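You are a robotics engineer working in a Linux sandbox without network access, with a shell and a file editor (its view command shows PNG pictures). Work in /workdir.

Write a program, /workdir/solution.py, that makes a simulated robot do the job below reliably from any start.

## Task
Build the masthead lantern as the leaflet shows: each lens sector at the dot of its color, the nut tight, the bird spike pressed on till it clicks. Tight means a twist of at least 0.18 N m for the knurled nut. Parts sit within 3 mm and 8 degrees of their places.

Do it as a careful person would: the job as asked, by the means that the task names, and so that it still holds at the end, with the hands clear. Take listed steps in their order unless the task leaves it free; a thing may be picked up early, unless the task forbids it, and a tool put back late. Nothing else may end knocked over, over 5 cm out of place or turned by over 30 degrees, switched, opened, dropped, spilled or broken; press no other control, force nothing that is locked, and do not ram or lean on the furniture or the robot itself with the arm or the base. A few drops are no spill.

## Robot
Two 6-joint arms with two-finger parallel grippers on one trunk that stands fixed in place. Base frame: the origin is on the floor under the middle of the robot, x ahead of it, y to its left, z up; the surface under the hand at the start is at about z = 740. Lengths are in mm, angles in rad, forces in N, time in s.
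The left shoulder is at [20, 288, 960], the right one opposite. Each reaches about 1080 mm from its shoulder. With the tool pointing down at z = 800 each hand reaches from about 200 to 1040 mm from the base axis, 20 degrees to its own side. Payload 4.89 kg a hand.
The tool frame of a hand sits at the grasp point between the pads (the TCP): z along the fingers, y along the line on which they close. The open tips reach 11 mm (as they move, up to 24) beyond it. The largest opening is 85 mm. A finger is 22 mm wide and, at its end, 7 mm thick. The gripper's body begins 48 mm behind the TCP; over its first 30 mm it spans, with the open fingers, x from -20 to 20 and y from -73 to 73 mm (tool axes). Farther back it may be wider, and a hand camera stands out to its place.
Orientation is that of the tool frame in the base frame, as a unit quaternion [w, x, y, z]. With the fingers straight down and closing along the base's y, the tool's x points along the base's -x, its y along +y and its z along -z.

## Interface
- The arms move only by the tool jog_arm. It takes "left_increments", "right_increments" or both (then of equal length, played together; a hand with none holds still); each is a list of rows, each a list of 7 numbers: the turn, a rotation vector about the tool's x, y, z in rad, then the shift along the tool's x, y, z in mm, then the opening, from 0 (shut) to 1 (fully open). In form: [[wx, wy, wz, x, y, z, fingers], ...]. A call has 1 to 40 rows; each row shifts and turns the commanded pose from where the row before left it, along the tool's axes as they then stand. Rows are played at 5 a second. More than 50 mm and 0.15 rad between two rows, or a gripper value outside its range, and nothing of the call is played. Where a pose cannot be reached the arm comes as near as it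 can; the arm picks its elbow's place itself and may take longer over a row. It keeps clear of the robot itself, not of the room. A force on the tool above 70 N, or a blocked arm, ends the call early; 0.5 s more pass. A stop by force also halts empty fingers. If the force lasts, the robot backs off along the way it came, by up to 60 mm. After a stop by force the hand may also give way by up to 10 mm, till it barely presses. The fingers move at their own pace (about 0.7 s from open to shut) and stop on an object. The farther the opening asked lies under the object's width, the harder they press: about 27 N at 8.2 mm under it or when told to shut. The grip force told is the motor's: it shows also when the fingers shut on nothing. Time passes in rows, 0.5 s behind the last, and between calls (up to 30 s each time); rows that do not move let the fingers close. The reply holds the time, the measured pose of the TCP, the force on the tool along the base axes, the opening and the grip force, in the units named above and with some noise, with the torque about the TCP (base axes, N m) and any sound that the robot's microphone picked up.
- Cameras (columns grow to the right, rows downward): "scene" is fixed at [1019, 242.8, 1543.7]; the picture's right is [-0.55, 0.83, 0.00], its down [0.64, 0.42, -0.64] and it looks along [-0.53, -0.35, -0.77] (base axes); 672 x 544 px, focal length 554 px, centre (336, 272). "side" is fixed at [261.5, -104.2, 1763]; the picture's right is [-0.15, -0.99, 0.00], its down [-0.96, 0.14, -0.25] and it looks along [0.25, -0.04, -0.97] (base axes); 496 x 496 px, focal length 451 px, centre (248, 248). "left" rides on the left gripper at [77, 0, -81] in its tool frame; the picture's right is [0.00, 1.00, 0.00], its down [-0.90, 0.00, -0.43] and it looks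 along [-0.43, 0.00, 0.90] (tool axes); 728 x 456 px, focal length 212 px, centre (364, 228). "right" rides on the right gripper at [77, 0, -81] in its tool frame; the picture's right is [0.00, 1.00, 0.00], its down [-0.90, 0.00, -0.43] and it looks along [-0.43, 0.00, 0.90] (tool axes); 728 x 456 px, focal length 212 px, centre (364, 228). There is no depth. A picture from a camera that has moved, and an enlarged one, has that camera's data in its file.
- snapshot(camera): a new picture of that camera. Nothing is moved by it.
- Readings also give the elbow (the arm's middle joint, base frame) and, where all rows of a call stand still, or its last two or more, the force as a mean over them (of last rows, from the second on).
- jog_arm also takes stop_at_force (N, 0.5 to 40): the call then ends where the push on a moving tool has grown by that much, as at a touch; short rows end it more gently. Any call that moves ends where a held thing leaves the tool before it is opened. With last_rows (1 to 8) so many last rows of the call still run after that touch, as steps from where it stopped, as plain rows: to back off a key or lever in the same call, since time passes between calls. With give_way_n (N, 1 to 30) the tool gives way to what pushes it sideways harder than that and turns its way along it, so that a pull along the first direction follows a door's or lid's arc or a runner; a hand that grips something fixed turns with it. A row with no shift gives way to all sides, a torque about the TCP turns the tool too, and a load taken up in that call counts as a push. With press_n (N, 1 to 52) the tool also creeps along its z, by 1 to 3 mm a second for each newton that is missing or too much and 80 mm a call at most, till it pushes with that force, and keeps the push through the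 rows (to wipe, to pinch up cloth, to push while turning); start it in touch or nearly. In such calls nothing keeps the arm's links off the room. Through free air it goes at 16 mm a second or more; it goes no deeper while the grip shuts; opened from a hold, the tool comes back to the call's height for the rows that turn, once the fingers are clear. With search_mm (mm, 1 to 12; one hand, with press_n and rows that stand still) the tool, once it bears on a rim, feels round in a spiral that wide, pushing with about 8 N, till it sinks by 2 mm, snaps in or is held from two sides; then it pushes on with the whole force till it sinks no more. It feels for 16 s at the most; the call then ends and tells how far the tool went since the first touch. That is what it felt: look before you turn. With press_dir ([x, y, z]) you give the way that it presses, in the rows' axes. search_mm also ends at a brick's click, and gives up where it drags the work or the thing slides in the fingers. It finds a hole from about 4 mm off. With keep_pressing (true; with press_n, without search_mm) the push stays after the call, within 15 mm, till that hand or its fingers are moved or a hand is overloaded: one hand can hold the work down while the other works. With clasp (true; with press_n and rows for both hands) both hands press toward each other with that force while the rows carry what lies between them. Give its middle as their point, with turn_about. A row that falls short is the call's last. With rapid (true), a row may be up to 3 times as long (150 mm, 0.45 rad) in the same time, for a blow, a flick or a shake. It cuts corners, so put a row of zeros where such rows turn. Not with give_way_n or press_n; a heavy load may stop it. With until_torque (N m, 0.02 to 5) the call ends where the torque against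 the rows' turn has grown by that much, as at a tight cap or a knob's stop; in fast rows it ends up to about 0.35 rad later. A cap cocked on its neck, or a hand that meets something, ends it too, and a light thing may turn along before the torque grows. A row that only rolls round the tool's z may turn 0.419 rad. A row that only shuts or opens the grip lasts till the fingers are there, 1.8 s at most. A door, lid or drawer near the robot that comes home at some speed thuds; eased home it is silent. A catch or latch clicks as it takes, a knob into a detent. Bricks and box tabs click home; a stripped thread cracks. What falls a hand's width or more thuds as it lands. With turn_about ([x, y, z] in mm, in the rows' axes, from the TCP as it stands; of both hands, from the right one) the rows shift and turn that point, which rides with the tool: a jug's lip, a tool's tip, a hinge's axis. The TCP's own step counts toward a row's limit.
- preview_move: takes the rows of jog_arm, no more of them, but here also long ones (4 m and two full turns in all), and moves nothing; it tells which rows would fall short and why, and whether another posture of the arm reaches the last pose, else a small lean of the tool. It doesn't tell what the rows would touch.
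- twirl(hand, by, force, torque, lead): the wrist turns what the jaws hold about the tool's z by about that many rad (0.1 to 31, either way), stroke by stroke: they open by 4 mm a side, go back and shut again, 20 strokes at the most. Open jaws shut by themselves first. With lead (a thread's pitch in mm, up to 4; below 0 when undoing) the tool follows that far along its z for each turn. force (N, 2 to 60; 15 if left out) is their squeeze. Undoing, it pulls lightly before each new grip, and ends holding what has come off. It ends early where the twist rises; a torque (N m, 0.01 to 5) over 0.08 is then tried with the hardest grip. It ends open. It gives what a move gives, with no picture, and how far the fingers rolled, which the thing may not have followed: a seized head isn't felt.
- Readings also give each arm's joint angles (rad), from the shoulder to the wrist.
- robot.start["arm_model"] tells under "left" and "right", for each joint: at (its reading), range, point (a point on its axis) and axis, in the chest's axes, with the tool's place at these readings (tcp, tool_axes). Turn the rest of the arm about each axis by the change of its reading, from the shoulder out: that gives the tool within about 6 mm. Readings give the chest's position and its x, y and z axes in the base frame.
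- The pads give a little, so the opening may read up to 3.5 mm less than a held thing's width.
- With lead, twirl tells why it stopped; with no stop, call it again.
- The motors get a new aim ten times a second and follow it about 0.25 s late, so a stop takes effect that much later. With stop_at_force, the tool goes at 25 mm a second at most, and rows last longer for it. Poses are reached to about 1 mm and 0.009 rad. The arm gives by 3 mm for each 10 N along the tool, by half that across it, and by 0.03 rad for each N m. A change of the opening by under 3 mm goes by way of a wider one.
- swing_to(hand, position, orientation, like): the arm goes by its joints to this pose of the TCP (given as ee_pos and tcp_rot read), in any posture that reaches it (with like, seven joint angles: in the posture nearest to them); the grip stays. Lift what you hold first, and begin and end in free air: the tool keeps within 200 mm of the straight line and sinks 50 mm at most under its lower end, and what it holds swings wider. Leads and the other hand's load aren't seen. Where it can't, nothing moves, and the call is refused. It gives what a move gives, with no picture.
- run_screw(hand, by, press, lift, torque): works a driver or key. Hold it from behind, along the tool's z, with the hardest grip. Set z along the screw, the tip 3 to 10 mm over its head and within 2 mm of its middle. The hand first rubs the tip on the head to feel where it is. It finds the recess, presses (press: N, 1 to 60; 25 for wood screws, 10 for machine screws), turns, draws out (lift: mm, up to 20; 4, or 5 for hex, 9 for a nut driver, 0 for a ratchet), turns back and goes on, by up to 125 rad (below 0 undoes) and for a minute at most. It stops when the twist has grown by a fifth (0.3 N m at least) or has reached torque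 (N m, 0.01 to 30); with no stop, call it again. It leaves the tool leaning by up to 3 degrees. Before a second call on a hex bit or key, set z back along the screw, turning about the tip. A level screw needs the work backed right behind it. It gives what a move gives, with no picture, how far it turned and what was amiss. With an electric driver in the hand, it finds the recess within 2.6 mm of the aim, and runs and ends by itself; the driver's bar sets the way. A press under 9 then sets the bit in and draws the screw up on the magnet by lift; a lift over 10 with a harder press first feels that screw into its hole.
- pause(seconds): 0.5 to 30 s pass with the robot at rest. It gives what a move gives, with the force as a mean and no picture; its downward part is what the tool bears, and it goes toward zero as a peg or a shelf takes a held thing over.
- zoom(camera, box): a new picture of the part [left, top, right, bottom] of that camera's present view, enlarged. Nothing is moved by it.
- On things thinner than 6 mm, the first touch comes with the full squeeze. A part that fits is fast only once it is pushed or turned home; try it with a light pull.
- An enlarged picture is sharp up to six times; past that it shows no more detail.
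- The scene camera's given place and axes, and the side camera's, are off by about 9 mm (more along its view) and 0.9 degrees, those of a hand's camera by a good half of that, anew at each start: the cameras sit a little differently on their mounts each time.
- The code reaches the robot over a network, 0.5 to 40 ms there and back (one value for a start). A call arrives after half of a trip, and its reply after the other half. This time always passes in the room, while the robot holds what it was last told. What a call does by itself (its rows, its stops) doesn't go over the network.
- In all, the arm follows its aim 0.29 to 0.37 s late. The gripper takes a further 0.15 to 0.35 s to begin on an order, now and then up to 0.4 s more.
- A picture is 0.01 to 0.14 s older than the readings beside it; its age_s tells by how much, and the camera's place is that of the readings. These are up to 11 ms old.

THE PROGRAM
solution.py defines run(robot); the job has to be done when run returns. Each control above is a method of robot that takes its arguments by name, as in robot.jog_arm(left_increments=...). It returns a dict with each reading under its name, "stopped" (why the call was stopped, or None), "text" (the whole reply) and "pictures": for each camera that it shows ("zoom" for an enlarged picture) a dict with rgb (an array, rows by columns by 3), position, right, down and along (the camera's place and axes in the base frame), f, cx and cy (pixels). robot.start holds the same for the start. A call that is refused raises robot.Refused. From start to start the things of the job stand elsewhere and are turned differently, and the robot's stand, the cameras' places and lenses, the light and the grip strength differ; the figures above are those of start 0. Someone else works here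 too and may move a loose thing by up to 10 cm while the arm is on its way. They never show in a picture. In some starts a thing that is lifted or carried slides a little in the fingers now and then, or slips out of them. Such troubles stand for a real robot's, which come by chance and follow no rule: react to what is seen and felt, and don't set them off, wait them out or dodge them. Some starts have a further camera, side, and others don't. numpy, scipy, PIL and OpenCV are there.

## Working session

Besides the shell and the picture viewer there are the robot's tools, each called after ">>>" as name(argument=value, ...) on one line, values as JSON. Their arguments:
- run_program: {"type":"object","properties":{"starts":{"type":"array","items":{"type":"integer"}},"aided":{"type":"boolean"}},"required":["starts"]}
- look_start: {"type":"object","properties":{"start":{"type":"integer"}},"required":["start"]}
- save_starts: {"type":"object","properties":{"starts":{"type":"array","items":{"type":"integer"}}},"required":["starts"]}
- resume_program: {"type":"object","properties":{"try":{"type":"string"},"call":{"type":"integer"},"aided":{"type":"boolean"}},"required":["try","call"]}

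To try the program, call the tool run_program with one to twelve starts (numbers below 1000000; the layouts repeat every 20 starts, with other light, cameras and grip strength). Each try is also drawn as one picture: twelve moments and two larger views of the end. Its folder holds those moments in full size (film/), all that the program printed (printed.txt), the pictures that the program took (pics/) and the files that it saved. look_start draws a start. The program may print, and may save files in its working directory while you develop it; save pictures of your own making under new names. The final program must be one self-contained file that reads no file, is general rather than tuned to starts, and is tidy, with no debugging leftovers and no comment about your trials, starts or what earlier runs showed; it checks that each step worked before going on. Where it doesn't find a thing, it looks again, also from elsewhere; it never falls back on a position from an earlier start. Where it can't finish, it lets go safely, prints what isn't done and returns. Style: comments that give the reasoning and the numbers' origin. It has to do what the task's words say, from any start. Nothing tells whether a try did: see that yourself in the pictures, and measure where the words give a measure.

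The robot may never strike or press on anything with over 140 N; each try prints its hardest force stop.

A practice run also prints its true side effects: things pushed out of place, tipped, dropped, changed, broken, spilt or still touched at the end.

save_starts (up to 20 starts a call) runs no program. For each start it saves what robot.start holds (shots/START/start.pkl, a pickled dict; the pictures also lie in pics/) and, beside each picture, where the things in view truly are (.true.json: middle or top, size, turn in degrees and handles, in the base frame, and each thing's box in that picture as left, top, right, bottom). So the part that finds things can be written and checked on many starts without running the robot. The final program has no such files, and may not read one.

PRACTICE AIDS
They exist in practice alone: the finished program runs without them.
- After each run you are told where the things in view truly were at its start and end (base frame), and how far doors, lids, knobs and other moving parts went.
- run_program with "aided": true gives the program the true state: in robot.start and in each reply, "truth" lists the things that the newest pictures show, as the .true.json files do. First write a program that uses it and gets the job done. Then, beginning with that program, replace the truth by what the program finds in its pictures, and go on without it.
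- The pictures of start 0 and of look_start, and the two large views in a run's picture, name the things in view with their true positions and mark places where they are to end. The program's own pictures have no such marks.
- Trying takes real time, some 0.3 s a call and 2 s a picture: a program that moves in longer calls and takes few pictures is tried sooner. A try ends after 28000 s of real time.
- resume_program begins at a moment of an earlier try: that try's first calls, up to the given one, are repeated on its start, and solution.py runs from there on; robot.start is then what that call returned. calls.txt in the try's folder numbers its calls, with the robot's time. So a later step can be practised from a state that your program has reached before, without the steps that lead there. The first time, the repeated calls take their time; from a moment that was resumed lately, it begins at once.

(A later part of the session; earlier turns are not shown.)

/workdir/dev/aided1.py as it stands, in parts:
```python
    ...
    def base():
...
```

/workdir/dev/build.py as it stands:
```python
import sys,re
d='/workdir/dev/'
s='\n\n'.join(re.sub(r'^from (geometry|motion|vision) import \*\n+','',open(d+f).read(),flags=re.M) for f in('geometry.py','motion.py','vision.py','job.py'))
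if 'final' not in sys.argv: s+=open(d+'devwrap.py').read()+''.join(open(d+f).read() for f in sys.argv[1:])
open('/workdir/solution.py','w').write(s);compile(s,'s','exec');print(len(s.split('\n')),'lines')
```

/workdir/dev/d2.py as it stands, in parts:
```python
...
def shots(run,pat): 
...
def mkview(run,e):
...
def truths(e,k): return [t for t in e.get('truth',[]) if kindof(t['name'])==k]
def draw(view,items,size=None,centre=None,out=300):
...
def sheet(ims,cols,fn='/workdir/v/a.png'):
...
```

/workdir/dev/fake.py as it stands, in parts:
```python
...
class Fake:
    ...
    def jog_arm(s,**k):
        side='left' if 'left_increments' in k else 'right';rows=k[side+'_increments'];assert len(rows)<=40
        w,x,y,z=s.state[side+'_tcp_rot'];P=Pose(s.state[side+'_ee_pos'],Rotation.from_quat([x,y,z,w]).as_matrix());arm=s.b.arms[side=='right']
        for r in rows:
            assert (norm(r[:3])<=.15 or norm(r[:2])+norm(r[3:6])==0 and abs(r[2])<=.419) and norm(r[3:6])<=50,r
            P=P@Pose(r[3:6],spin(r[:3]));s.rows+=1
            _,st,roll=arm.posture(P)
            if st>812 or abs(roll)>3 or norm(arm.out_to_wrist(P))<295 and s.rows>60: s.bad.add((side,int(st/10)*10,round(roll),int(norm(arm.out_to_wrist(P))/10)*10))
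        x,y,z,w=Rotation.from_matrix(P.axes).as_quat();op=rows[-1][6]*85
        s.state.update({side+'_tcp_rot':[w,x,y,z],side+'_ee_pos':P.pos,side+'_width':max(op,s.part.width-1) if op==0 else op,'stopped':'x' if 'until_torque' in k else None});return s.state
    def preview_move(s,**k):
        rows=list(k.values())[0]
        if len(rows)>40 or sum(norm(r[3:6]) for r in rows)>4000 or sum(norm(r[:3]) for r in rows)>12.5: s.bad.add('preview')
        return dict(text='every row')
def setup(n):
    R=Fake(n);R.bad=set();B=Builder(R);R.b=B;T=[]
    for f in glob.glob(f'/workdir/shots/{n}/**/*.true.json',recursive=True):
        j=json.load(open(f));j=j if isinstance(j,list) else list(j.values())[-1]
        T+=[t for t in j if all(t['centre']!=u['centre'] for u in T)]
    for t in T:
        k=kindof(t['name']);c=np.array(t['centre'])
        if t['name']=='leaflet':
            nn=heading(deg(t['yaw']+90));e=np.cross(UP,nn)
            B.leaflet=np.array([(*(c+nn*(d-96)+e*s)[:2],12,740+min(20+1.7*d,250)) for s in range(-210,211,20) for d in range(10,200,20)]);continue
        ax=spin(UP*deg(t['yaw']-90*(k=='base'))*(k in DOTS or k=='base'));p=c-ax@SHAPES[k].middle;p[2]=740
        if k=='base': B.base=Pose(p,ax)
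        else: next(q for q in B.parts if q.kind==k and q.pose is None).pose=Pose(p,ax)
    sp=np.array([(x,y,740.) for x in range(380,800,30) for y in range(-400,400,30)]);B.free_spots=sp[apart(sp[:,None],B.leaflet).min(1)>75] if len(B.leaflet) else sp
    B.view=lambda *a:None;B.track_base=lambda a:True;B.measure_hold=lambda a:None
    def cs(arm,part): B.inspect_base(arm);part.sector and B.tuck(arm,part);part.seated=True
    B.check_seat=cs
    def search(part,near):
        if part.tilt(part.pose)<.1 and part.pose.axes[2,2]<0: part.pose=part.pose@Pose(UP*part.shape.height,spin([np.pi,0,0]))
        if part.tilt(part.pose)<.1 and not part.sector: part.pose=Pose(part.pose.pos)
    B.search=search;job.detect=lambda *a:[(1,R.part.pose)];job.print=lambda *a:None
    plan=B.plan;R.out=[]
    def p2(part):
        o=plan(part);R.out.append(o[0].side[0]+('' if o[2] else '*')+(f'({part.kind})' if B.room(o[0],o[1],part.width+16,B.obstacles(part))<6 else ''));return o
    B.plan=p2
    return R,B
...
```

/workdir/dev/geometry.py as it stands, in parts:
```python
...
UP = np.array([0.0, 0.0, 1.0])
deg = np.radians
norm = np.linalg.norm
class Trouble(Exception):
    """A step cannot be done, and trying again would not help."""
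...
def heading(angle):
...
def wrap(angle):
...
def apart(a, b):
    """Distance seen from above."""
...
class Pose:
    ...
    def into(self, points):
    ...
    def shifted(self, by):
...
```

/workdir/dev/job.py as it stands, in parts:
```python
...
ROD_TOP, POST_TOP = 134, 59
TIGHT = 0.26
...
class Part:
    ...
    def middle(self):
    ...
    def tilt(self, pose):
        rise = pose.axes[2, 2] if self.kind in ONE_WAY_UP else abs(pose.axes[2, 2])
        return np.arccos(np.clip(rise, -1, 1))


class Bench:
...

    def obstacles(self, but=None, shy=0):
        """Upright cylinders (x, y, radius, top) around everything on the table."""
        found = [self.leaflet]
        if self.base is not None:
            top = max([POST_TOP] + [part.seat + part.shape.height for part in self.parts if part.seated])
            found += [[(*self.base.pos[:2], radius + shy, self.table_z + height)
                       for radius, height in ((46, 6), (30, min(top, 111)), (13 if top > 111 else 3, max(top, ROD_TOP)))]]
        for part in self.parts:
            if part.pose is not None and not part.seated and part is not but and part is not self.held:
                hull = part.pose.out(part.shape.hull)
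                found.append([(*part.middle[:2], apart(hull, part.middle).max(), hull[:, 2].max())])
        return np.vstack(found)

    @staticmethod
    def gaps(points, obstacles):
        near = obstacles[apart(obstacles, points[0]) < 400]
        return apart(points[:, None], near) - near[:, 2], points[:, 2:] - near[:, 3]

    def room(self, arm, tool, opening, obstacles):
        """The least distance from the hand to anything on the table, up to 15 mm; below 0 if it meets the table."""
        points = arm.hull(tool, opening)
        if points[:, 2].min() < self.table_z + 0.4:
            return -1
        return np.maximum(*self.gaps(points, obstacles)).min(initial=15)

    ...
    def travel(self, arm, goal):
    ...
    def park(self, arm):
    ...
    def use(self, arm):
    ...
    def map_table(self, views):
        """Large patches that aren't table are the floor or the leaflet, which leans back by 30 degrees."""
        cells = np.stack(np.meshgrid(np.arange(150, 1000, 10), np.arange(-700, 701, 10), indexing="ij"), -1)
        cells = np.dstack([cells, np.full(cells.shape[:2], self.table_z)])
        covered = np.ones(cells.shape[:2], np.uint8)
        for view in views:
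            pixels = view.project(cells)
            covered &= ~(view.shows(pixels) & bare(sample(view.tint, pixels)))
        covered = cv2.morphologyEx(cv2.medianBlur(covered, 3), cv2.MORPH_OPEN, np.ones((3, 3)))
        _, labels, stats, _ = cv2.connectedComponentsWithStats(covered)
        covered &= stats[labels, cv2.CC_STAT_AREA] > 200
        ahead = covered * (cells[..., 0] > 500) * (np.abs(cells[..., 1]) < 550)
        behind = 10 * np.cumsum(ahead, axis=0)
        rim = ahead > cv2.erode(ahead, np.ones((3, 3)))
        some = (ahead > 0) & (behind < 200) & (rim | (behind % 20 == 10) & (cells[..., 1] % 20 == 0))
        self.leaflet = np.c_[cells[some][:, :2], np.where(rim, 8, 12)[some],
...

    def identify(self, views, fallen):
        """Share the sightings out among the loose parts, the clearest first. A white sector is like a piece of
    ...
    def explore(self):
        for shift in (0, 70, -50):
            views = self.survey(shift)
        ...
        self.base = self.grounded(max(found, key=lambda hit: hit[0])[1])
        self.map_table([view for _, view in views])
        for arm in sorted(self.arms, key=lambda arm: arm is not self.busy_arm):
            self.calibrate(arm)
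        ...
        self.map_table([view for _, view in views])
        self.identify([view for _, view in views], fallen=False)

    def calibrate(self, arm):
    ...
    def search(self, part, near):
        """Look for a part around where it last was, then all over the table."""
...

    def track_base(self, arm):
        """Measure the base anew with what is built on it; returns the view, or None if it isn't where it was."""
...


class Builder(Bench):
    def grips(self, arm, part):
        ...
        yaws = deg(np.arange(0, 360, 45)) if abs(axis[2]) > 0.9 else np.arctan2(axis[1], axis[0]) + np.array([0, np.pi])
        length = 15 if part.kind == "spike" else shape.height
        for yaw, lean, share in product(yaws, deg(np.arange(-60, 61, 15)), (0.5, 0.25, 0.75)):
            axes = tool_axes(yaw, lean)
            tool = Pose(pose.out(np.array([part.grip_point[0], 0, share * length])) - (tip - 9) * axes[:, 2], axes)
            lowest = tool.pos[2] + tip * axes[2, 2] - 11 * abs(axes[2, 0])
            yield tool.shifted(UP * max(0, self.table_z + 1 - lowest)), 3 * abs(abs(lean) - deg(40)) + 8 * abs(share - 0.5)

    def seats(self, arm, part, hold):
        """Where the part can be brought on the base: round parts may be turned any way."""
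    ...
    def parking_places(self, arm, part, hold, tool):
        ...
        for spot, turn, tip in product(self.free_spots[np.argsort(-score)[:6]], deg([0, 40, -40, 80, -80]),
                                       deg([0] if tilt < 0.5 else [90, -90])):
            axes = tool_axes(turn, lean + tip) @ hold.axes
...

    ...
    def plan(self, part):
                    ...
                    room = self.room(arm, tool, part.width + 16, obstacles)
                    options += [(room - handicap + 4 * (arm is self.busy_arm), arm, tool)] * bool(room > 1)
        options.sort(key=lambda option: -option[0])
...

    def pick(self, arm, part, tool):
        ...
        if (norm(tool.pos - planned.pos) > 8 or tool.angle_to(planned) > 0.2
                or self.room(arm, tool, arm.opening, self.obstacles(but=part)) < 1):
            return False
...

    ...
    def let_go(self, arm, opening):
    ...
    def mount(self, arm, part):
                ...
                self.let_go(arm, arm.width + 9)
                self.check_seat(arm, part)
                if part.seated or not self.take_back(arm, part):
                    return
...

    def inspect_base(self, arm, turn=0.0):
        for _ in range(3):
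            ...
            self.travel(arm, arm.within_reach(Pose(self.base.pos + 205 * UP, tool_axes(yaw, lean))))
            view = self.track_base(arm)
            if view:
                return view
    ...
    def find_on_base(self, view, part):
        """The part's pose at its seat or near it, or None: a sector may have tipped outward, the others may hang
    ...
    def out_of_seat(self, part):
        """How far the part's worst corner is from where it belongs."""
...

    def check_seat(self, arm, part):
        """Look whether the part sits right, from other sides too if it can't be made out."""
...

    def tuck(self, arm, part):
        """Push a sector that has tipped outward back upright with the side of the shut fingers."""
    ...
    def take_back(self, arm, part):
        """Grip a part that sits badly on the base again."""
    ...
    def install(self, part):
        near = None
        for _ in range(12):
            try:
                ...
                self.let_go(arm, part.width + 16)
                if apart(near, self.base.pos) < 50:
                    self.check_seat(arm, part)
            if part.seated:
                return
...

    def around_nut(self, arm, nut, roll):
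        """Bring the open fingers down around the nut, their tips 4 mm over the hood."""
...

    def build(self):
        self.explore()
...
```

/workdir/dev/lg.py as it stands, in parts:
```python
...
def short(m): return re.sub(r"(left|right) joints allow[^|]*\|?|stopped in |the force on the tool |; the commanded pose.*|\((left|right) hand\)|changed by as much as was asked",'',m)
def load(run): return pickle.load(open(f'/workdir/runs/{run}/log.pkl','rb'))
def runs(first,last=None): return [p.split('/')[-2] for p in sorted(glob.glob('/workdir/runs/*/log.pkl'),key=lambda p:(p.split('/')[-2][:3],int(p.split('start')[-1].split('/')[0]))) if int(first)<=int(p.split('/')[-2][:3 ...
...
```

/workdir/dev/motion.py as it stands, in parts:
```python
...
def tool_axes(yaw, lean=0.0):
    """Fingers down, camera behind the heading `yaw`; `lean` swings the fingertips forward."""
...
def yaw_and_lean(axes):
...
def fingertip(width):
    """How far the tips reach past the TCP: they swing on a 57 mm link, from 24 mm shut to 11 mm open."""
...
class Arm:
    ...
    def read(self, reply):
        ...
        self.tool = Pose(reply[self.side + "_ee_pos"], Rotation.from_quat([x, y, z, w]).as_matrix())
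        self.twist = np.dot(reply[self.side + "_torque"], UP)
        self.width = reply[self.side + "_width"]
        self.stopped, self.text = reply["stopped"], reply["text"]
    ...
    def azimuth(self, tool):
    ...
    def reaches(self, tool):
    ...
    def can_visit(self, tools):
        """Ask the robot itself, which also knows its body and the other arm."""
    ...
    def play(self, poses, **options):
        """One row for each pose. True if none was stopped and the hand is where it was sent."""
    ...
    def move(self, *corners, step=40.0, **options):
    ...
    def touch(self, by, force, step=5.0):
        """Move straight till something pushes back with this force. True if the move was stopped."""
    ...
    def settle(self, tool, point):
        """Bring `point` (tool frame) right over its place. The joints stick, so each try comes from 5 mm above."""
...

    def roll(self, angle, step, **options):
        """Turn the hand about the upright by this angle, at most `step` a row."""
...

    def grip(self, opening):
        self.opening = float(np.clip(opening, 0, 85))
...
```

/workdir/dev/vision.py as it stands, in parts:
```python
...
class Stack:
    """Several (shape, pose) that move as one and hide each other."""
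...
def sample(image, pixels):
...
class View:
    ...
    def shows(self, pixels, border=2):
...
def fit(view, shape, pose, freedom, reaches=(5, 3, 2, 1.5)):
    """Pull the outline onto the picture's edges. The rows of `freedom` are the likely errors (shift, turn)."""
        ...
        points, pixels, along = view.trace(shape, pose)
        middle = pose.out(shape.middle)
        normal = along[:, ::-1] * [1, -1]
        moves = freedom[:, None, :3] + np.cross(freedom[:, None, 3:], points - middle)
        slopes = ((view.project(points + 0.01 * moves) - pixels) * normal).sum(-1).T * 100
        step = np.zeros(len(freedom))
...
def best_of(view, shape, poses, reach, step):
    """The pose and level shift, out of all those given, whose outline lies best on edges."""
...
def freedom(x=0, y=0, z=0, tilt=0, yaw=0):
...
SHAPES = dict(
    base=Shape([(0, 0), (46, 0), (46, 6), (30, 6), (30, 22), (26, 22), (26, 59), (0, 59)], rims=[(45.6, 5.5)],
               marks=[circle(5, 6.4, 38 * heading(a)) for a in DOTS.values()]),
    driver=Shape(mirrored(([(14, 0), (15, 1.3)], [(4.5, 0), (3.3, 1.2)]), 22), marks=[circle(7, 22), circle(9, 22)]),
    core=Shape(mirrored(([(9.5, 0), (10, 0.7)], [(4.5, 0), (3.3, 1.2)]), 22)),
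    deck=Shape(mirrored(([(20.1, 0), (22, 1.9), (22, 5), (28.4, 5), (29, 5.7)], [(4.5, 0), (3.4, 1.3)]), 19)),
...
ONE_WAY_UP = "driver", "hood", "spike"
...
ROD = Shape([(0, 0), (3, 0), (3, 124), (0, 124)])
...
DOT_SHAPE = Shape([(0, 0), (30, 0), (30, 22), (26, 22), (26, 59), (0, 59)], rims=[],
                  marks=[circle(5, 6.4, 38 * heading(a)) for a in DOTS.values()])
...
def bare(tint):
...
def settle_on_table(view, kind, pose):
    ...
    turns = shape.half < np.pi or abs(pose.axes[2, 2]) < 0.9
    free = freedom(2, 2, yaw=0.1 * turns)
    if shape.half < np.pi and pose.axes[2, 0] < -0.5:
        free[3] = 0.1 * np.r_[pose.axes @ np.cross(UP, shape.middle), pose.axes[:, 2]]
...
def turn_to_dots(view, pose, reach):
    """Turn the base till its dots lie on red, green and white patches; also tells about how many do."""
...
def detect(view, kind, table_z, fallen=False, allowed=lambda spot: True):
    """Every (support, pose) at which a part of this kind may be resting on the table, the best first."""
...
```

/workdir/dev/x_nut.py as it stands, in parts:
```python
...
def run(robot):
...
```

```bash
cd /workdir/dev; python - <<'E'
import re
def rep(a,b):
    global s
    assert s.count(a)==1,(s.count(a),a)
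    s=s.replace(a,b)
def between(a,b,new):
    global s
    i=s.index(a);j=s.index(b,i) if b else len(s);s=s[:i]+new+s[j:]
s=open('job.py').read()
rep('''        rise = pose.axes[2, 2] if self.kind in ONE_WAY_UP else abs(pose.axes[2, 2])
''','''        rise = pose.axes[2, 2] if self.kind in ONE_WAY_UP else abs(pose.axes[2, 2])
        if self.sector and rise < 0.5 and pose.axes[2, 0] > 0.5:
            return np.pi
''')
between("    def obstacles(","    @staticmethod",'''    def loose_things(self, but=None):
        """Upright cylinders (x, y, radius, top) around the leaflet and the parts on the table."""
        found = [self.leaflet]
        for part in self.parts:
            if part.pose is not None and not part.seated and part is not but and part is not self.held:
                hull = part.pose.out(part.shape.hull)
                found.append([(*part.middle[:2], apart(hull, part.middle).max(), hull[:, 2].max())])
        return np.vstack(found)

    def obstacles(self, but=None, shy=0):
        """The same with the lantern, as far as it is built, made wider by `shy`."""
        top = max([POST_TOP] + [part.seat + part.shape.height for part in self.parts if part.seated])
        steps = (46, 6), (30, min(top, 111)), (13 if top > 111 else 3, max(top, ROD_TOP))
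        return np.vstack([self.loose_things(but)] + [(*self.base.pos[:2], radius + shy, self.table_z + height)
                                                     for radius, height in steps if self.base])

''')
rep('''            return -1
''','''            return -np.inf
''')
rep('''            covered &= ~(view.shows(pixels) & bare(sample(view.tint, pixels)))
''','''            covered &= ~(view.shows(pixels) & bare(sample(view.tint, pixels)))
        for part in self.parts:
            if part.pose:
                covered &= apart(cells, part.middle) > part.shape.radius + 12
''')
rep('''        self.map_table([view for _, view in views])
        self.identify([view for _, view in views], fallen=False)''','''        self.identify([view for _, view in views], fallen=False)
        self.map_table([view for _, view in views])''')
between("    def track_base(","class Builder",'''    def track_base(self, arm, perhaps=None):
        """Measure the base anew with what is built on it, and `perhaps` one more part. Returns the view, or None if
        the base isn't where it was."""
        view, fits = self.view(arm, self.base.pos + 20 * UP, 85), []
        for extra in {None, perhaps}:
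            stack = Stack([(SHAPES["base"], Pose(0 * UP)), (ROD, Pose(10 * UP))]
                          + [(p.shape, p.place) for p in self.parts if (p.seated or p is extra) and not p.sector])
            pose, _ = best_of(view, stack, [self.base], 8, 1)
            pose, _ = fit(view, stack, turn_to_dots(view, pose, deg(40))[0], freedom(2, 2, yaw=0.05))
            fits.append(fit(view, stack, pose, freedom(0.3, 0.3), (2, 1.5)))
        pose, share = max(fits, key=lambda found: found[1])
        pose, _ = fit(view, DOT_SHAPE, pose, freedom(0.7, 0.7, yaw=0.03), (3, 2, 1.5))
        if share < 0.35 or turn_to_dots(view, pose, deg(4))[1] < 0.3:
            return None
        self.base = pose
        return view


''')
rep('''        length = 15 if part.kind == "spike" else shape.height
        for yaw, lean, share in product(yaws, deg(np.arange(-60, 61, 15)), (0.5, 0.25, 0.75)):
            axes = tool_axes(yaw, lean)
            tool = Pose(pose.out(np.array([part.grip_point[0], 0, share * length])) - (tip - 9) * axes[:, 2], axes)
''','''        length = 15 if part.kind == "spike" else shape.height
        across, shares = part.grip_point[0], (0.5, 0.25, 0.75)
        if part.sector and part.tilt(pose) > 2:
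            yaws, across, shares = yaws + np.pi / 2, 22, (0.5,)
        for yaw, lean, share in product(yaws, deg(np.arange(-60, 61, 15)), shares):
            axes = tool_axes(yaw, lean)
            tool = Pose(pose.out(np.array([across, 0, share * length])) - (tip - 9) * axes[:, 2], axes)
''')
rep("deg([0] if tilt < 0.5 else [90, -90])):","deg([0] if tilt < 0.5 else [90, -90] if tilt < 2.4 else [105, -105])):")
rep("* bool(room > 1)","* bool(room > -3)")
rep("self.obstacles(but=part)) < 1):","self.obstacles(but=part)) < -4):")
rep('''    def inspect_base(self, arm, turn=0.0):''','''    def inspect_base(self, arm, turn=0.0, perhaps=None):''')
rep("            view = self.track_base(arm)\n","            view = self.track_base(arm, perhaps)\n")
between("    def check_seat(","    def tuck(",'''    def check_seat(self, arm, part, slack=3.5):
        """Look whether the part sits right, from other sides too if it doesn't seem to."""
        for turn in (0, 0, 1.2, -1.2, 0.4) if part.sector else (0, 1.2, -1.2):
            part.pose = self.find_on_base(self.inspect_base(arm, turn, None if part.sector else part), part)
            off = np.inf if part.pose is None else self.out_of_seat(part)
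            print(part.name, "off", round(off, 1))
            part.seated = off < slack
            if part.seated:
                return
            if part.sector and part.pose and part.pose.into(self.base.pos + 60 * UP)[0] < -3:
                self.tuck(arm, part)

''')
rep('''                self.check_seat(arm, part)
                if part.seated or not self.take_back(arm, part):''','''                self.check_seat(arm, part, 10 if part.kind == "nut" else 3.5)
                if part.seated or part.kind == "spike" or not self.take_back(arm, part):''')
rep('''                if apart(near, self.base.pos) < 50:
                    self.check_seat(arm, part)
''','''                if apart(near, self.base.pos) < 20 + 25 * part.sector:
                    self.check_seat(arm, part, 10 if part.kind == "nut" else 3.5)
                    part.pose = part.pose if part.seated else None
''')
rep("for _ in range(12):","for _ in range(20):")
between("    def around_nut(","    def build(",'''    def holding_poses(self):
        """Ways for a hand to press the flange down, astride the collar and leaning clear of the other hand."""
        options, obstacles = [], self.loose_things()
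        for arm, yaw in product(self.arms, deg(np.arange(0, 360, 15))):
            axes = tool_axes(yaw, deg(45))
            tool = Pose(self.base.pos - 20 * heading(yaw) + 6 * UP - axes @ [11, 0, fingertip(66)], axes)
            back = tool.shifted(8 * UP - 110 * axes[:, 2])
            other = self.arms[arm is self.arms[0]]
            if arm.reaches(tool) and arm.reaches(back) and other.reaches(self.over_nut(other, 90)):
                room = min(self.room(arm, pose, 66, obstacles) for pose in (tool, back))
                options += [(abs(wrap(yaw + arm.sign * deg(60))) - room / 10, arm, other, tool, back)] * bool(room > 3)
        return [option[1:] for option in sorted(options, key=lambda option: option[0])]

    def over_nut(self, arm, height):
        """The hand on the lantern's axis, its fingertips this far over the hood."""
        axes = tool_axes(arm.azimuth(Pose(self.base.pos, tool_axes(0))))
        return Pose(self.base.pos + UP * (111 + height + fingertip(26)), axes)

    def hold_base(self):
        """The base stands loose and would turn with the nut. Returns the hand that holds it and the free one."""
        for holder, turner, tool, back in self.holding_poses()[:12]:
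            self.use(turner)
            before = self.base
            self.inspect_base(turner, 0.01)
            if not holder.can_visit([back.shifted(60 * UP), back, tool]):
                continue
            holder.opening = 66
            self.travel(holder, back)
            if not self.track_base(turner) or apart(self.base.pos, before.pos) > 10:
                self.inspect_base(turner)
                return self.hold_base()
            tool = tool.shifted(self.base.pos - before.pos)
            if holder.move(tool.shifted(8 * UP - 30 * tool.axes[:, 2]), step=20) and not holder.touch(30 * tool.axes[:, 2], 6):
                holder.touch(-12 * UP, 4)
                holder.play([holder.aim] * 8, press_n=20, press_dir=[float(v) for v in -UP @ tool.axes], keep_pressing=True)
                print("hold", holder.side, np.degrees(yaw_and_lean(tool.axes)), holder.tool.pos - tool.pos, holder.force)
                if holder.force[2] > 12 and norm(holder.tool.pos - tool.pos) < 6:
                    return holder, turner
            self.release_base(holder)
        raise Trouble("no hand can hold the base while the nut is turned")

    def release_base(self, holder):
        holder.aim = holder.tool
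        holder.move(holder.aim.shifted(12 * UP), step=6)
        holder.move(holder.aim.shifted(-100 * holder.aim.axes[:, 2]), step=20)

    def tighten(self, nut):
        holder, turner = self.hold_base()
        self.track_base(turner)
        yaw, turned, proofs = self.base.yaw, 0, 0
        turner.opening = nut.width + 12
        turner.move(self.over_nut(turner, 25), step=20)
        for _ in range(14):
            tool = self.over_nut(turner, 3.5 + max(0, 6 - turned / (2 * np.pi)))
            if norm(turner.tool.pos - tool.pos) > 1.5:
                turner.settle(Pose(tool.pos, tool_axes(yaw_and_lean(turner.tool.axes)[0])), 0 * UP)
            reply = turner.twirl(by=5.2 if not proofs else 1, lead=1, torque=TIGHT)
            turned += reply.get("fingers rolled", 0)
            print("twirl", reply.get("fingers rolled"), reply.get("strokes"), turner.stopped, turner.tool.pos - tool.pos, holder.force)
            proofs += "torque asked" in (turner.stopped or "")
            if proofs == 2:
                break
        self.let_go(turner, nut.width + 12)
        self.release_base(holder)
        self.park(holder)
        self.check_seat(turner, nut)
        print("base turned", np.degrees(wrap(self.base.yaw - yaw)))
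        if proofs < 2 or not nut.seated:
            raise Trouble("the nut does not get tight")

''')
open('job.py','w').write(s)

s=open('motion.py').read()
between("    def roll(","    def grip(",'''    def twirl(self, **options):
        try:
            reply = self.robot.twirl(hand=self.side, **options)
        except self.robot.Refused:
            reply = self.robot.pause(seconds=0.5)
        self.read(reply)
        self.aim, self.opening = self.tool, max(self.width, 34)
        return reply

''')
rep('''        self.twist = np.dot(reply[self.side + "_torque"], UP)
''','''        self.force = np.array(reply[self.side + "_force"])
''')
open('motion.py','w').write(s)

s=open('vision.py').read()
rep('''    free = freedom(2, 2, yaw=0.1 * turns)
''','''    middle = pose.out(shape.middle)
    pose, _ = best_of(view, shape, [pose.turned(UP * turn, middle) for turn in deg(np.arange(-8, 9, 2) if turns else [0])], 2, 0.5)
    free = freedom(2, 2, yaw=0.1 * turns)
''')
open('vision.py','w').write(s)
s=open('fake.py').read()
s=s.replace("B.track_base=lambda a:True","B.track_base=lambda *a:True").replace("def cs(arm,part):","def cs(arm,part,slack=0):")
s=s.replace("    def preview_move(","    def twirl(s,**k): return dict(s.state,stopped='torque asked')\n    def preview_move(").replace("'stopped':'x' if 'until_torque' in k else None}","'stopped':None,side+'_force':[0,0,20]}")
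s=s.replace("job.print=lambda *a:None","job.print=lambda *a:a[0]=='hold' and R.out.append(f'H{a[1][0]}{a[2][0]:.0f}')")
s=s.replace("side+'_ee_pos':P.pos","side+'_ee_pos':P.pos+[0,0,4*('press_n' in k)]")
open('fake.py','w').write(s)
E
python fake.py; python - <<'E'
import sys;sys.path.insert(0,'/workdir/dev')
from d2 import *
from multiprocessing import Pool
def one(run):
    out=[]
    for e in shots(run,':pick$'):
        k=e['tag'].split(':')[0];T=truths(e,k)
        if not T: continue
        t=min(T,key=lambda t:apart(np.array(t['centre']),e['pos']));f=detect(mkview(run,e),k,740,t['tilt']>30)
        out.append(f"{k[:3]}{f[0][0]:.2f}/{apart(f[0][1].out(SHAPES[k].middle),np.array(t['centre'])):.0f}" if f else k+'-')
    return run+' '+' '.join(out)
with Pool(2) as p: print('\n'.join(p.map(one,runs(22))))
E
```

```text
0 [ 440. -131.] r r r r r r r r r r Hl-60 r rows 1060 3s 
1 [554. 111.] r r r r r r r r l l Hl-60 r rows 1073 14s 
2 [ 455. -189.] r r r r r r r l l l Hl-60 r rows 1120 12s 
3 [571. 155.] r r r l(green) l l l l l l Hl-60 r rows 1148 12s 
4 [348.  14.] r r r r r r r r r r Hl-90 r rows 1040 13s 
5 [508. -64.] r r r r r r r r r r Hl-60 r rows 1059 8s 
6 [285. 187.] r r r r r r r r r r Hr60 l rows 1124 5s 
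7 [ 484. -179.] r r r r r r r r r r Hl-60 r rows 1009 9s 
8 [508.  44.] r r r r(green) r r r r l l Hl-60 r rows 1145 14s 
9 [538. -13.] r r r r r r r r r r Hl-60 r rows 1024 12s 
10 [625. 303.] l l l l r* l l l l l l Hr60 l rows 1232 13s 
11 [526. -40.] r r r r r r r r r r Hl-60 r rows 1044 11s 
12 [303. -25.] r r r r l l l l l(hood) l Hl-30 r rows 1249 11s 
13 [645. -71.] r r r r r r r r r r Hl-60 r rows 1066 14s 
14 [418. 109.] r r r r l l l l l l Hr60 l rows 1057 11s 
15 [581.  29.] r r r r r r r r r r Hl-60 r rows 1036 14s 
16 [495. 263.] l r r r l l l l l l Hl-60 r rows 1191 13s 
17 [544. 173.] r r r r r l l l l l Hl-60 r rows 1140 15s 
18 [515. 174.] r r r r r r r r r r Hl-60 r rows 1090 14s 
19 [669. -20.] r r r r r* r r r r r r Hl-60 r rows 1145 3s 
022_start21 dri0.82/0 cor0.70/1 red0.68/1 gre0.67/1 whi0.81/1 dec0.86/1 cor0.78/1 anc0.80/0 hoo0.83/1
022_start32 dri0.93/1 cor0.87/1 red0.89/1 red0.90/1 gre0.77/1 gre0.71/0 gre0.72/1 gre0.70/1 whi0.78/0 whi0.80/1 whi0.79/1 whi0.69/1 dec0.88/1 cor0.78/1 anc0.85/1
022_start35 dri0.87/0 cor0.81/1 red0.78/1 gre0.83/1 gre0.84/1 gre0.79/1 gre0.81/1 gre0.83/1 gre0.75/1 gre0.76/0 gre0.79/1 gre0.76/0 gre0.82/1 gre0.82/1 gre0.76/1
022_start39 dri0.87/1 cor0.78/1 red0.68/1 red0.70/0 gre0.69/0 whi0.79/0 whi0.85/1 dec0.84/0 cor0.70/0 anc0.83/0 hoo0.81/1 nut0.72/0 spi0.75/1
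```

```bash
cd /workdir/dev; python build.py
```

```text
1383 lines
```

>>> run_program(starts=[32,35,26,30,33,38], aided=true)

```text
start 32: the program ran to its end; ended at 967 s after 393 calls; force stops 0; side effects: none; picture: runs/024_start32/film.png
truly, at the start (base frame, mm): lantern base middle [303.0, -25.0, 807.0], turned -84.0 degrees; red lens sector middle [389.0, 46.0, 762.0], turned -160.0 degrees; green lens sector middle [377.0, -77.0, 762.0], turned -5.0 degrees; white lens sector middle [334.0, -226.0, 762.0], turned -171.0 degrees; driver module middle [487.0, -250.0, 751.0], turned 25.0 degrees; lamp core middle [236.0, 123.0, 751.0], turned -145.0 degrees; lamp core middle [483.0, 24.0, 751.0], turned -97.0 degrees; middle deck middle [431.0, 219.0, 749.0], turned -142.0 degrees; anchor light lens middle [297.0, -340.0, 756.0], turned -136.0 degrees; lantern hood middle [613.0, 136.0, 747.0], turned -3.0 degrees; knurled nut middle [391.0, -152.0, 746.0], turned 160.0 degrees; bird spike middle [560.0, -191.0, 766.0], turned -1.0 degrees; leaflet middle [701.0, -127.0, 873.0], turned -87.0 degrees
truly, at the end (base frame, mm): lantern base middle [301.0, -27.0, 807.0], turned -84.0 degrees; red lens sector middle [292.0, -45.0, 778.0], turned -119.0 degrees; green lens sector middle [288.0, -12.0, 778.0], turned 130.0 degrees; white lens sector middle [319.0, -25.0, 778.0], turned 6.0 degrees; driver module middle [301.0, -27.0, 761.0], turned 53.0 degrees; lamp core middle [301.0, -28.0, 825.0], turned -160.0 degrees; lamp core middle [302.0, -27.0, 783.0], turned -90.0 degrees; middle deck middle [301.0, -27.0, 804.0], turned -179.0 degrees; anchor light lens middle [301.0, -28.0, 825.0], turned -119.0 degrees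; lantern hood middle [301.0, -27.0, 844.0], turned 9.0 degrees; knurled nut middle [301.0, -27.0, 856.0], turned 78.0 degrees; bird spike middle [301.0, -27.0, 891.0], turned -52.0 degrees
t 967 cpu 147 pics 91

start 35: the program ran to its end; ended at 906 s after 386 calls; force stops 0; side effects: none; picture: runs/024_start35/film.png
truly, at the start (base frame, mm): lantern base middle [581.0, 29.0, 807.0], turned 73.0 degrees; red lens sector middle [292.0, 249.0, 762.0], turned 31.0 degrees; green lens sector middle [426.0, 75.0, 762.0], turned 36.0 degrees; white lens sector middle [298.0, -175.0, 762.0], turned 120.0 degrees; driver module middle [486.0, 122.0, 751.0], turned 103.0 degrees; lamp core middle [374.0, 50.0, 751.0], turned -94.0 degrees; lamp core middle [506.0, 224.0, 751.0], turned -146.0 degrees; middle deck middle [304.0, 395.0, 749.0], turned 170.0 degrees; anchor light lens middle [455.0, -258.0, 756.0], turned -76.0 degrees; lantern hood middle [339.0, 174.0, 747.0], turned 100.0 degrees; knurled nut middle [470.0, -137.0, 746.0], turned -77.0 degrees; bird spike middle [383.0, -112.0, 766.0], turned -164.0 degrees; leaflet middle [777.0, 112.0, 873.0], turned -98.0 degrees
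truly, at the end (base frame, mm): lantern base middle [582.0, 29.0, 807.0], turned 72.0 degrees; red lens sector middle [597.0, 41.0, 778.0], turned 38.0 degrees; green lens sector middle [588.0, 10.0, 778.0], turned -74.0 degrees; white lens sector middle [565.0, 35.0, 778.0], turned 161.0 degrees; driver module middle [581.0, 29.0, 761.0], turned 97.0 degrees; lamp core middle [582.0, 29.0, 783.0], turned -109.0 degrees; lamp core middle [581.0, 29.0, 825.0], turned -165.0 degrees; middle deck middle [582.0, 30.0, 804.0], turned 134.0 degrees; anchor light lens middle [582.0, 29.0, 825.0], turned -50.0 degrees; lantern hood middle [581.0, 30.0, 844.0], turned 75.0 degrees; knurled nut middle [582.0, 29.0, 856.0], turned -162.0 degrees; bird spike middle [582.0, 29.0, 891.0], turned -162.0 degrees
t 906 cpu 154 pics 91

start 26: the program ran to its end; ended at 539 s after 324 calls; force stops 0; side effects: lantern hood is still touched; picture: runs/024_start26/film.png
truly, at the start (base frame, mm): lantern base middle [285.0, 187.0, 807.0], turned -145.0 degrees; red lens sector middle [480.0, 213.0, 762.0], turned 24.0 degrees; green lens sector middle [447.0, -95.0, 762.0], turned -114.0 degrees; white lens sector middle [397.0, -158.0, 762.0], turned 32.0 degrees; driver module middle [414.0, 14.0, 751.0], turned 12.0 degrees; lamp core middle [499.0, 295.0, 751.0], turned -1.0 degrees; lamp core middle [309.0, 89.0, 751.0], turned 28.0 degrees; middle deck middle [343.0, 365.0, 749.0], turned 114.0 degrees; anchor light lens middle [354.0, -50.0, 756.0], turned -100.0 degrees; lantern hood middle [575.0, 185.0, 747.0], turned 155.0 degrees; knurled nut middle [530.0, 58.0, 746.0], turned -138.0 degrees; bird spike middle [484.0, -139.0, 766.0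], turned 58.0 degrees; leaflet middle [798.0, 205.0, 873.0], turned -93.0 degrees
truly, at the end (base frame, mm): lantern base middle [285.0, 187.0, 807.0], turned -145.0 degrees; red lens sector middle [266.0, 187.0, 778.0], turned -178.0 degrees; green lens sector middle [292.0, 206.0, 778.0], turned 69.0 degrees; white lens sector middle [295.0, 173.0, 778.0], turned -55.0 degrees; driver module middle [285.0, 187.0, 761.0], turned 42.0 degrees; lamp core middle [285.0, 187.0, 783.0], turned -3.0 degrees; lamp core middle [285.0, 188.0, 825.0], turned 21.0 degrees; middle deck middle [285.0, 188.0, 804.0], turned 108.0 degrees; anchor light lens middle [285.0, 188.0, 825.0], turned -77.0 degrees; lantern hood middle [286.0, 187.0, 885.0], turned 172.0 degrees; knurled nut middle [530.0, 58.0, 746.0], turned -138.0 degrees; bird spike middle [484.0, -139.0, 766.0], turned 58.0 degrees
EXC Trouble('the hood does not go into its place')
t 539 cpu 94 pics 79

start 30: the program ran to its end; ended at 1069 s after 447 calls; force stops 0; side effects: none; picture: runs/024_start30/film.png
truly, at the start (base frame, mm): lantern base middle [625.0, 304.0, 807.0], turned 76.0 degrees; red lens sector middle [357.0, 77.0, 762.0], turned -20.0 degrees; green lens sector middle [387.0, -109.0, 762.0], turned 126.0 degrees; white lens sector middle [511.0, -311.0, 762.0], turned -85.0 degrees; driver module middle [543.0, 55.0, 751.0], turned 85.0 degrees; lamp core middle [655.0, 189.0, 751.0], turned 148.0 degrees; lamp core middle [351.0, -263.0, 751.0], turned -152.0 degrees; middle deck middle [430.0, 160.0, 749.0], turned -12.0 degrees; anchor light lens middle [647.0, -143.0, 756.0], turned -33.0 degrees; lantern hood middle [536.0, -45.0, 747.0], turned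 84.0 degrees; knurled nut middle [430.0, 5.0, 746.0], turned 96.0 degrees; bird spike middle [573.0, -276.0, 766.0], turned 6.0 degrees; leaflet middle [824.0, -42.0, 873.0], turned -88.0 degrees
truly, at the end (base frame, mm): lantern base middle [626.0, 304.0, 807.0], turned 77.0 degrees; red lens sector middle [640.0, 317.0, 778.0], turned 44.0 degrees; green lens sector middle [633.0, 285.0, 778.0], turned -69.0 degrees; white lens sector middle [607.0, 307.0, 778.0], turned 169.0 degrees; driver module middle [625.0, 303.0, 761.0], turned 106.0 degrees; lamp core middle [626.0, 303.0, 783.0], turned 155.0 degrees; lamp core middle [626.0, 303.0, 825.0], turned -95.0 degrees; middle deck middle [626.0, 303.0, 804.0], turned 10.0 degrees; anchor light lens middle [626.0, 303.0, 825.0], turned 3.0 degrees; lantern hood middle [625.0, 304.0, 844.0], turned 118.0 degrees; knurled nut middle [626.0, 304.0, 856.0], turned 47.0 degrees; bird spike middle [626.0, 304.0, 891.0], turned 53.0 degrees
t 1069 cpu 160 pics 102

start 33: the program ran to its end; ended at 627 s after 325 calls; force stops 3, the hardest at 70 N; side effects: none; picture: runs/024_start33/film.png
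truly, at the start (base frame, mm): lantern base middle [645.0, -71.0, 807.0], turned 4.0 degrees; red lens sector middle [492.0, 52.0, 762.0], turned -143.0 degrees; green lens sector middle [402.0, -224.0, 762.0], turned -33.0 degrees; white lens sector middle [433.0, -399.0, 762.0], turned 9.0 degrees; driver module middle [555.0, 112.0, 751.0], turned 173.0 degrees; lamp core middle [601.0, 61.0, 751.0], turned -96.0 degrees; lamp core middle [581.0, -165.0, 751.0], turned 52.0 degrees; middle deck middle [632.0, 175.0, 749.0], turned -123.0 degrees; anchor light lens middle [548.0, -318.0, 756.0], turned 140.0 degrees; lantern hood middle [490.0, -39.0, 747.0], turned 63.0 degrees; knurled nut middle [678.0, -189.0, 746.0], turned -104.0 degrees; bird spike middle [660.0, -360.0, 766.0], turned 115.0 degrees; leaflet middle [899.0, -1.0, 873.0], turned -80.0 degrees
truly, at the end (base frame, mm): lantern base middle [647.0, -70.0, 807.0], turned 5.0 degrees; red lens sector middle [708.0, -22.0, 746.0], turned -51.0 degrees; green lens sector middle [402.0, -224.0, 762.0], turned -33.0 degrees; white lens sector middle [433.0, -399.0, 762.0], turned 9.0 degrees; driver module middle [647.0, -70.0, 761.0], turned 151.0 degrees; lamp core middle [601.0, 61.0, 751.0], turned -96.0 degrees; lamp core middle [647.0, -70.0, 783.0], turned 46.0 degrees; middle deck middle [632.0, 175.0, 749.0], turned -123.0 degrees; anchor light lens middle [548.0, -318.0, 756.0], turned 140.0 degrees; lantern hood middle [490.0, -39.0, 747.0], turned 63.0 degrees; knurled nut middle [678.0, -189.0, 746.0], turned -104.0 degrees; bird spike middle [660.0, -360.0, 766.0], turned 115.0 degrees; leaflet middle [899.0, -1.0, 873.0], turned -80.0 degrees
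EXC Trouble('the red sector could not be put in place')
t 627 cpu 187 pics 74

start 38: the program ran to its end; ended at 856 s after 364 calls; force stops 0; side effects: none; picture: runs/024_start38/film.png
truly, at the start (base frame, mm): lantern base middle [515.0, 174.0, 807.0], turned 147.0 degrees; red lens sector middle [315.0, -47.0, 762.0], turned -62.0 degrees; green lens sector middle [248.0, 18.0, 762.0], turned 73.0 degrees; white lens sector middle [294.0, -147.0, 762.0], turned 156.0 degrees; driver module middle [298.0, 266.0, 751.0], turned -91.0 degrees; lamp core middle [460.0, 334.0, 751.0], turned 171.0 degrees; lamp core middle [323.0, 18.0, 751.0], turned 81.0 degrees; middle deck middle [348.0, 398.0, 749.0], turned -147.0 degrees; anchor light lens middle [409.0, -68.0, 756.0], turned 125.0 degrees; lantern hood middle [390.0, 119.0, 747.0], turned -91.0 degrees; knurled nut middle [468.0, 5.0, 746.0], turned -44.0 degrees; bird spike middle [582.0, -176.0, 766.0], turned -143.0 degrees; leaflet middle [761.0, 54.0, 873.0], turned -86.0 degrees
truly, at the end (base frame, mm): lantern base middle [515.0, 173.0, 807.0], turned 146.0 degrees; red lens sector middle [507.0, 191.0, 778.0], turned 113.0 degrees; green lens sector middle [534.0, 173.0, 778.0], turned 0.0 degrees; white lens sector middle [504.0, 159.0, 778.0], turned -124.0 degrees; driver module middle [514.0, 173.0, 761.0], turned -109.0 degrees; lamp core middle [514.0, 174.0, 825.0], turned 154.0 degrees; lamp core middle [514.0, 173.0, 783.0], turned 71.0 degrees; middle deck middle [515.0, 173.0, 804.0], turned -169.0 degrees; anchor light lens middle [515.0, 173.0, 825.0], turned 142.0 degrees; lantern hood middle [515.0, 173.0, 844.0], turned -95.0 degrees; knurled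 nut middle [515.0, 173.0, 856.0], turned -117.0 degrees; bird spike middle [515.0, 173.0, 891.0], turned -115.0 degrees
t 856 cpu 134 pics 88
```

```bash
cd /workdir/dev; cat > dg.py <<'E'
from lg import *
def digest(run,tw=True):
    L=load(run);out=[];last=None;picks={};tws=[]
    for e in L:
        m=e['msg'];k=e['tag'].split(':')[0][:3];t=round(e.get('t',0) or 0)
        if e['call']=='note':
            if m.startswith('#plan'): picks[k]=picks.get(k,0)+1
            if m.startswith('#plan') and m.endswith('False'): out.append(f'{t}{k}:relay')
            if re.match('#(track_base|thread_on_rod|lower_into_groove) False',m): out.append(f'{t}{k}:{m[1:7]}-'+m.split()[-1]*(m[2]!='r'))
            if m.startswith('#adjust') and (m.endswith('failed') or float(m.split()[-1])>.3): out.append('adj'+m.split()[-1])
            g=re.search(r' off ([\d.]+|inf)$',m)
            if g and float(g[1])>(9 if k=='nut' else 2.7): out.append(f'{t}{k}:off{g[1]}')
            if 'slipped' in m: out.append(f'{t}{k}:SLIP')
            if m.startswith(('EXC','Not done','Stopped')): out.append(m.strip().split('\n')[-1][-110:])
        else:
            if e['call']=='twirl': tws.append(f"{e.get('fingers rolled',0):.1f}"+('!' if e['stopped'] else ''))
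            h=re.search(r'heard: ([^|]*)',m)
            if h: out.append(f'{t}{k}:'+h[1].strip())
            if e.get('stopped') and not re.search('as much as was asked|torque asked',e['stopped']): out.append(f"{t}{k}:[{e['tag'].split('/')[-1][-12:]} {short(e['stopped'])[-45:]}]")
            if 'out of reach' in m: out.append(f'{t}{k}:reach')
    p=' '.join(f'{k}x{n}' for k,n in picks.items() if n>1+(k=='cor'))
    return f"{run[4:]} t{t} {p} | {' '.join(out)} | {' '.join(tws) if tw else ''}"
if __name__=='__main__':
    for r in runs(*sys.argv[1:]): print(digest(r)[:900])
E
python dg.py 24; python lg.py 024_start38 0 2000 '^N.*(hold |twirl|base turned)' | grep -v measure| cut -c1-150;  python lg.py 024_start26 440 480 'hood:' hood | cut -c1-150 | head -20
```

```text
start26 t539 drix3 | 483hoo:thread-101.5 496hoo:thread-101.4 511hoo:thread-101.3 525hoo:thread-101.4 537hoo:thread-101.4 <run_path>.Trouble: the hood does not go into its place | 
start30 t1069 redx5 whix2 | 283red:thud 283red:[travel row 18 : the held thing left the tool] 283red:SLIP 288red:offinf 290red:offinf 293red:offinf 299red:offinf 304red:offinf 306red:relay 314red:relay 349red:relay 420red:off15.2 480whi:relay 549whi:off15.2 562whi:off9.6 1009:[release_base row 4 : the held thing left the tool] 1058spi:snap | 5.2 5.2 5.2 5.2 5.2 5.2 5.2 1.6! 0.0!
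start32 t967 redx3 | 282red:[travel row 3 : the held thing left the tool] 282red:SLIP 293red:relay 908:[release_base row 4 : the held thing left the tool] 950spi:snap | 5.2 5.2 5.2 5.2 5.2 5.2 5.2 2.5! 0.0!
start33 t627 redx20 | 278red:[_into_groove row 5 : the held thing left the tool] 278red:SLIP 283red:off15.7 300red:offinf 305red:offinf 311red:offinf 316red:offinf 331red:relay 354red:thud 354red:[travel row 16 : the held thing left the tool] 354red:SLIP 361red:relay 378red:relay 392red:relay 402red:[settle t 70 N (the readings are from after the stop)] 406red:relay 420red:relay 432red:[settle t 70 N (the readings are from after the stop)] 435red:relay 450red:relay 464red:relay 479red:relay 494red:relay 508red:relay 522red:relay 537red:relay 552red:relay 567red:relay 578red:[settle t 70 N (the readings are from after the stop)] 582red:relay 597red:relay 612red:relay <run_path>.Trouble: the red sector could not be put in place | 
start35 t906 whix3 | 344whi:thud 344whi:[travel row 15 : the held thing left the tool] 344whi:SLIP 353whi:relay 429whi:off14.1 860:[release_base row 4 : the held thing left the tool] 893spi:snap | 5.2 5.2 5.2 5.2 5.2 5.2 5.2 2.0! 0.0!
start38 t856 decx2 | 285red:off14.4 395dec:[travel row 12 : the held thing left the tool] 395dec:SLIP 800:[release_base row 3 : the held thing left the tool] 840spi:snap | 5.2 5.2 5.2 5.2 5.2 5.2 5.2 2.5! 0.0!
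578.0 :tighten/hold_ba hold left [-60. 45.] [-0.42 -0.79 -0.44] [ 0.1 -2.6 19.4]
604.3 :tighten twirl 5.201 3 None [-0.58 0.75 -0.03] [ 0.1 -2.6 19.4]
632.1 :tighten twirl 5.201 3 None [ 0.02 -0.55 0.1 ] [ 0.1 -2.6 19.4]
660.9 :tighten twirl 5.201 4 None [-0.38 -0.95 -0.57] [ 0.1 -2.6 19.4]
680.3 :tighten twirl 5.201 3 None [-0.38 -0.55 0.16] [ 0.1 -2.6 19.4]
708.1 :tighten twirl 5.201 3 None [-0.58 -0.75 0.58] [ 0.1 -2.6 19.4]
739.0 :tighten twirl 5.201 4 None [-0.28 -0.35 -1.19] [ 0.1 -2.6 19.4]
759.0 :tighten twirl 5.201 3 None [-0.38 0.25 -2.06] [ 0.1 -2.6 19.4]
784.1 :tighten twirl 2.496 3 the twist at the wrist rose to the torque asked for [-0.58 -0.55 -0.03] [ 0.1 -2.6 19.4]
796.6 :tighten twirl 0.017 2 the twist at the wrist rose to the torque asked for [ 0.12 -0.45 0.67] [ 0.1 -2.6 19.4]
809.4 :tighten base turned -0.15031561967178356
454.4 hood:plan/can_vis every row is in reach [575.0,185.0,747.0] y155.0 t0
454.4 hood: #plan right [574. 185. 763.] [40. 0.] True
461.3 hood:pick/travel r [574.3,185.0,820.1] F[0.1,0.0,-0.6] w74.1 [575.0,185.0,747.0] y155.0 t0
461.3 hood:pick i069.jpg [575.0,185.0,747.0] y155.0 t0
461.3 hood:pick #detect hood 0.81 [575.2 184.4 739.9] y0.0 zz1.00
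462.8 hood:take/settle r [575.3,185.6,773.6] F[-0.3,0.3,0.1] w74.1 [575.0,185.0,747.0] y155.0 t0
464.2 hood:take/settle r [575.1,185.7,772.7] F[0.2,0.0,-0.2] w74.1 [575.0,185.0,747.0] y155.0 t0
465.7 hood:take/settle r [575.5,184.7,773.6] F[0.8,0.2,-0.5] w74.1 [575.0,185.0,747.0] y155.0 t0
467.1 hood:take/settle r [575.4,184.6,772.5] F[-0.1,-0.4,0.0] w74.1 [575.0,185.0,747.0] y155.0 t0
468.6 hood:take/touch r [576.2,185.5,763.6] F[-0.1,-1.6,0.4] w74.1 [575.0,185.0,747.0] y155.0 t0
469.6 hood:pick/take r [575.5,184.8,762.5] F[0.4,0.3,0.3] w74.1 [575.0,185.0,747.0] y155.0 t0
471.4 hood:take/grip r [575.5,184.9,762.7] F[-0.5,0.2,2.1] w57.5 [575.0,185.0,747.0] y155.0 t1
475.3 hood:hover_o/travel r [283.7,184.6,908.5] F[0.1,0.4,-0.6] w57.5 [284.0,185.0,888.0] y173.0 t0
475.3 hood:hover_o/track_b i070.jpg [284.0,185.0,888.0] y173.0 t0
475.3 hood:hover_o #track_base True [284.8 186.1 739.9] y125.1 zz1.00
475.3 hood:hover_o/measure i071.jpg [284.0,185.0,888.0] y173.0 t0
475.3 hood:hover_o #measure_hold [ 0.59 0. 22.82] off -0.15 [283.5 184.1 885.7] y18.0 zz1.00
477.7 hood:thread_/settle r [284.7,186.8,901.1] F[-0.2,-0.5,-0.3] w57.5 [285.0,187.0,881.0] y173.0 t0
```

```bash
cd /workdir/dev; python lg.py 024_start26 0 500 '(hood|anchor):.*touch|#thread|anchor.*off' hood | cut -c1-150 | tail -12; python - <<'E'
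from d2 import *
run='024_start26';ims=[]
e=[e for e in load(run) if 'truth' in e][-1]
for t in e['truth']: print(t['name'],t['centre'],t['foot_top_z'],t['tilt'],t['yaw']) if t['centre'][0]<300 else 0
for e in shots(run,'^anchor:check')+shots(run,'^hood.*hover')[:2]:
    v=mkview(run,e);ims.append(draw(v,[],50,np.array([285,187,830.]),400))
sheet(ims,3)
E
```

```text
449.6 anchor:thread_/touch r [284.4,186.2,845.5] F[-0.8,-0.3,0.4] w51.8 row 16 : [575.0,185.0,747.0] y155.0 t0
449.6 anchor: #thread_on_rod True 69.1
454.4 anchor:check_s anchor light lens off 0.3
468.6 hood:take/touch r [576.2,185.5,763.6] F[-0.1,-1.6,0.4] w74.1 [575.0,185.0,747.0] y155.0 t0
480.2 hood:thread_/touch r [284.9,187.5,864.3] F[-0.2,-2.6,0.8] w57.5 row 10 : [285.0,187.0,844.0] y173.0 t0
481.5 hood:thread_/touch r [284.9,187.4,864.3] F[0.3,-0.1,1.1] w57.5 row 3 : [285.0,187.0,844.0] y173.0 t0
482.7 hood:thread_/touch r [284.9,187.5,864.2] F[-0.1,-3.9,11.3] w57.5 [285.0,188.0,844.0] y173.0 t0
482.7 hood: #thread_on_rod False 101.5
493.7 hood:thread_/touch r [285.5,186.9,864.2] F[-0.6,-1.2,0.0] w57.5 row 10 : [285.0,187.0,844.0] y173.0 t0
494.9 hood:thread_/touch r [285.5,187.1,864.2] F[0.5,-0.4,0.8] w57.5 row 3 : [285.0,187.0,844.0] y173.0 t0
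496.3 hood:thread_/touch r [285.5,187.2,864.1] F[-0.6,-1.2,1.5] w57.5 row 3 : [285.0,187.0,844.0] y173.0 t0
496.3 hood: #thread_on_rod False 101.4
lantern base [285.0, 187.0, 807.0] [740.0, 874.0] 0 -145.0
red lens sector [266.0, 187.0, 778.0] [756.0, 800.0] 0 -178.0
green lens sector [292.0, 206.0, 778.0] [756.0, 800.0] 0 69.0
white lens sector [295.0, 173.0, 778.0] [756.0, 800.0] 0 -55.0
driver module [285.0, 187.0, 761.0] [750.0, 772.0] 0 42.0
lamp core [285.0, 187.0, 783.0] [772.0, 794.0] 0 -3.0
lamp core [285.0, 188.0, 825.0] [814.0, 836.0] 0 21.0
middle deck [285.0, 188.0, 804.0] [795.0, 814.0] 0 108.0
anchor light lens [285.0, 188.0, 825.0] [809.0, 842.0] 0 -77.0
lantern hood [286.0, 187.0, 885.0] [878.0, 892.0] 0 172.0
```

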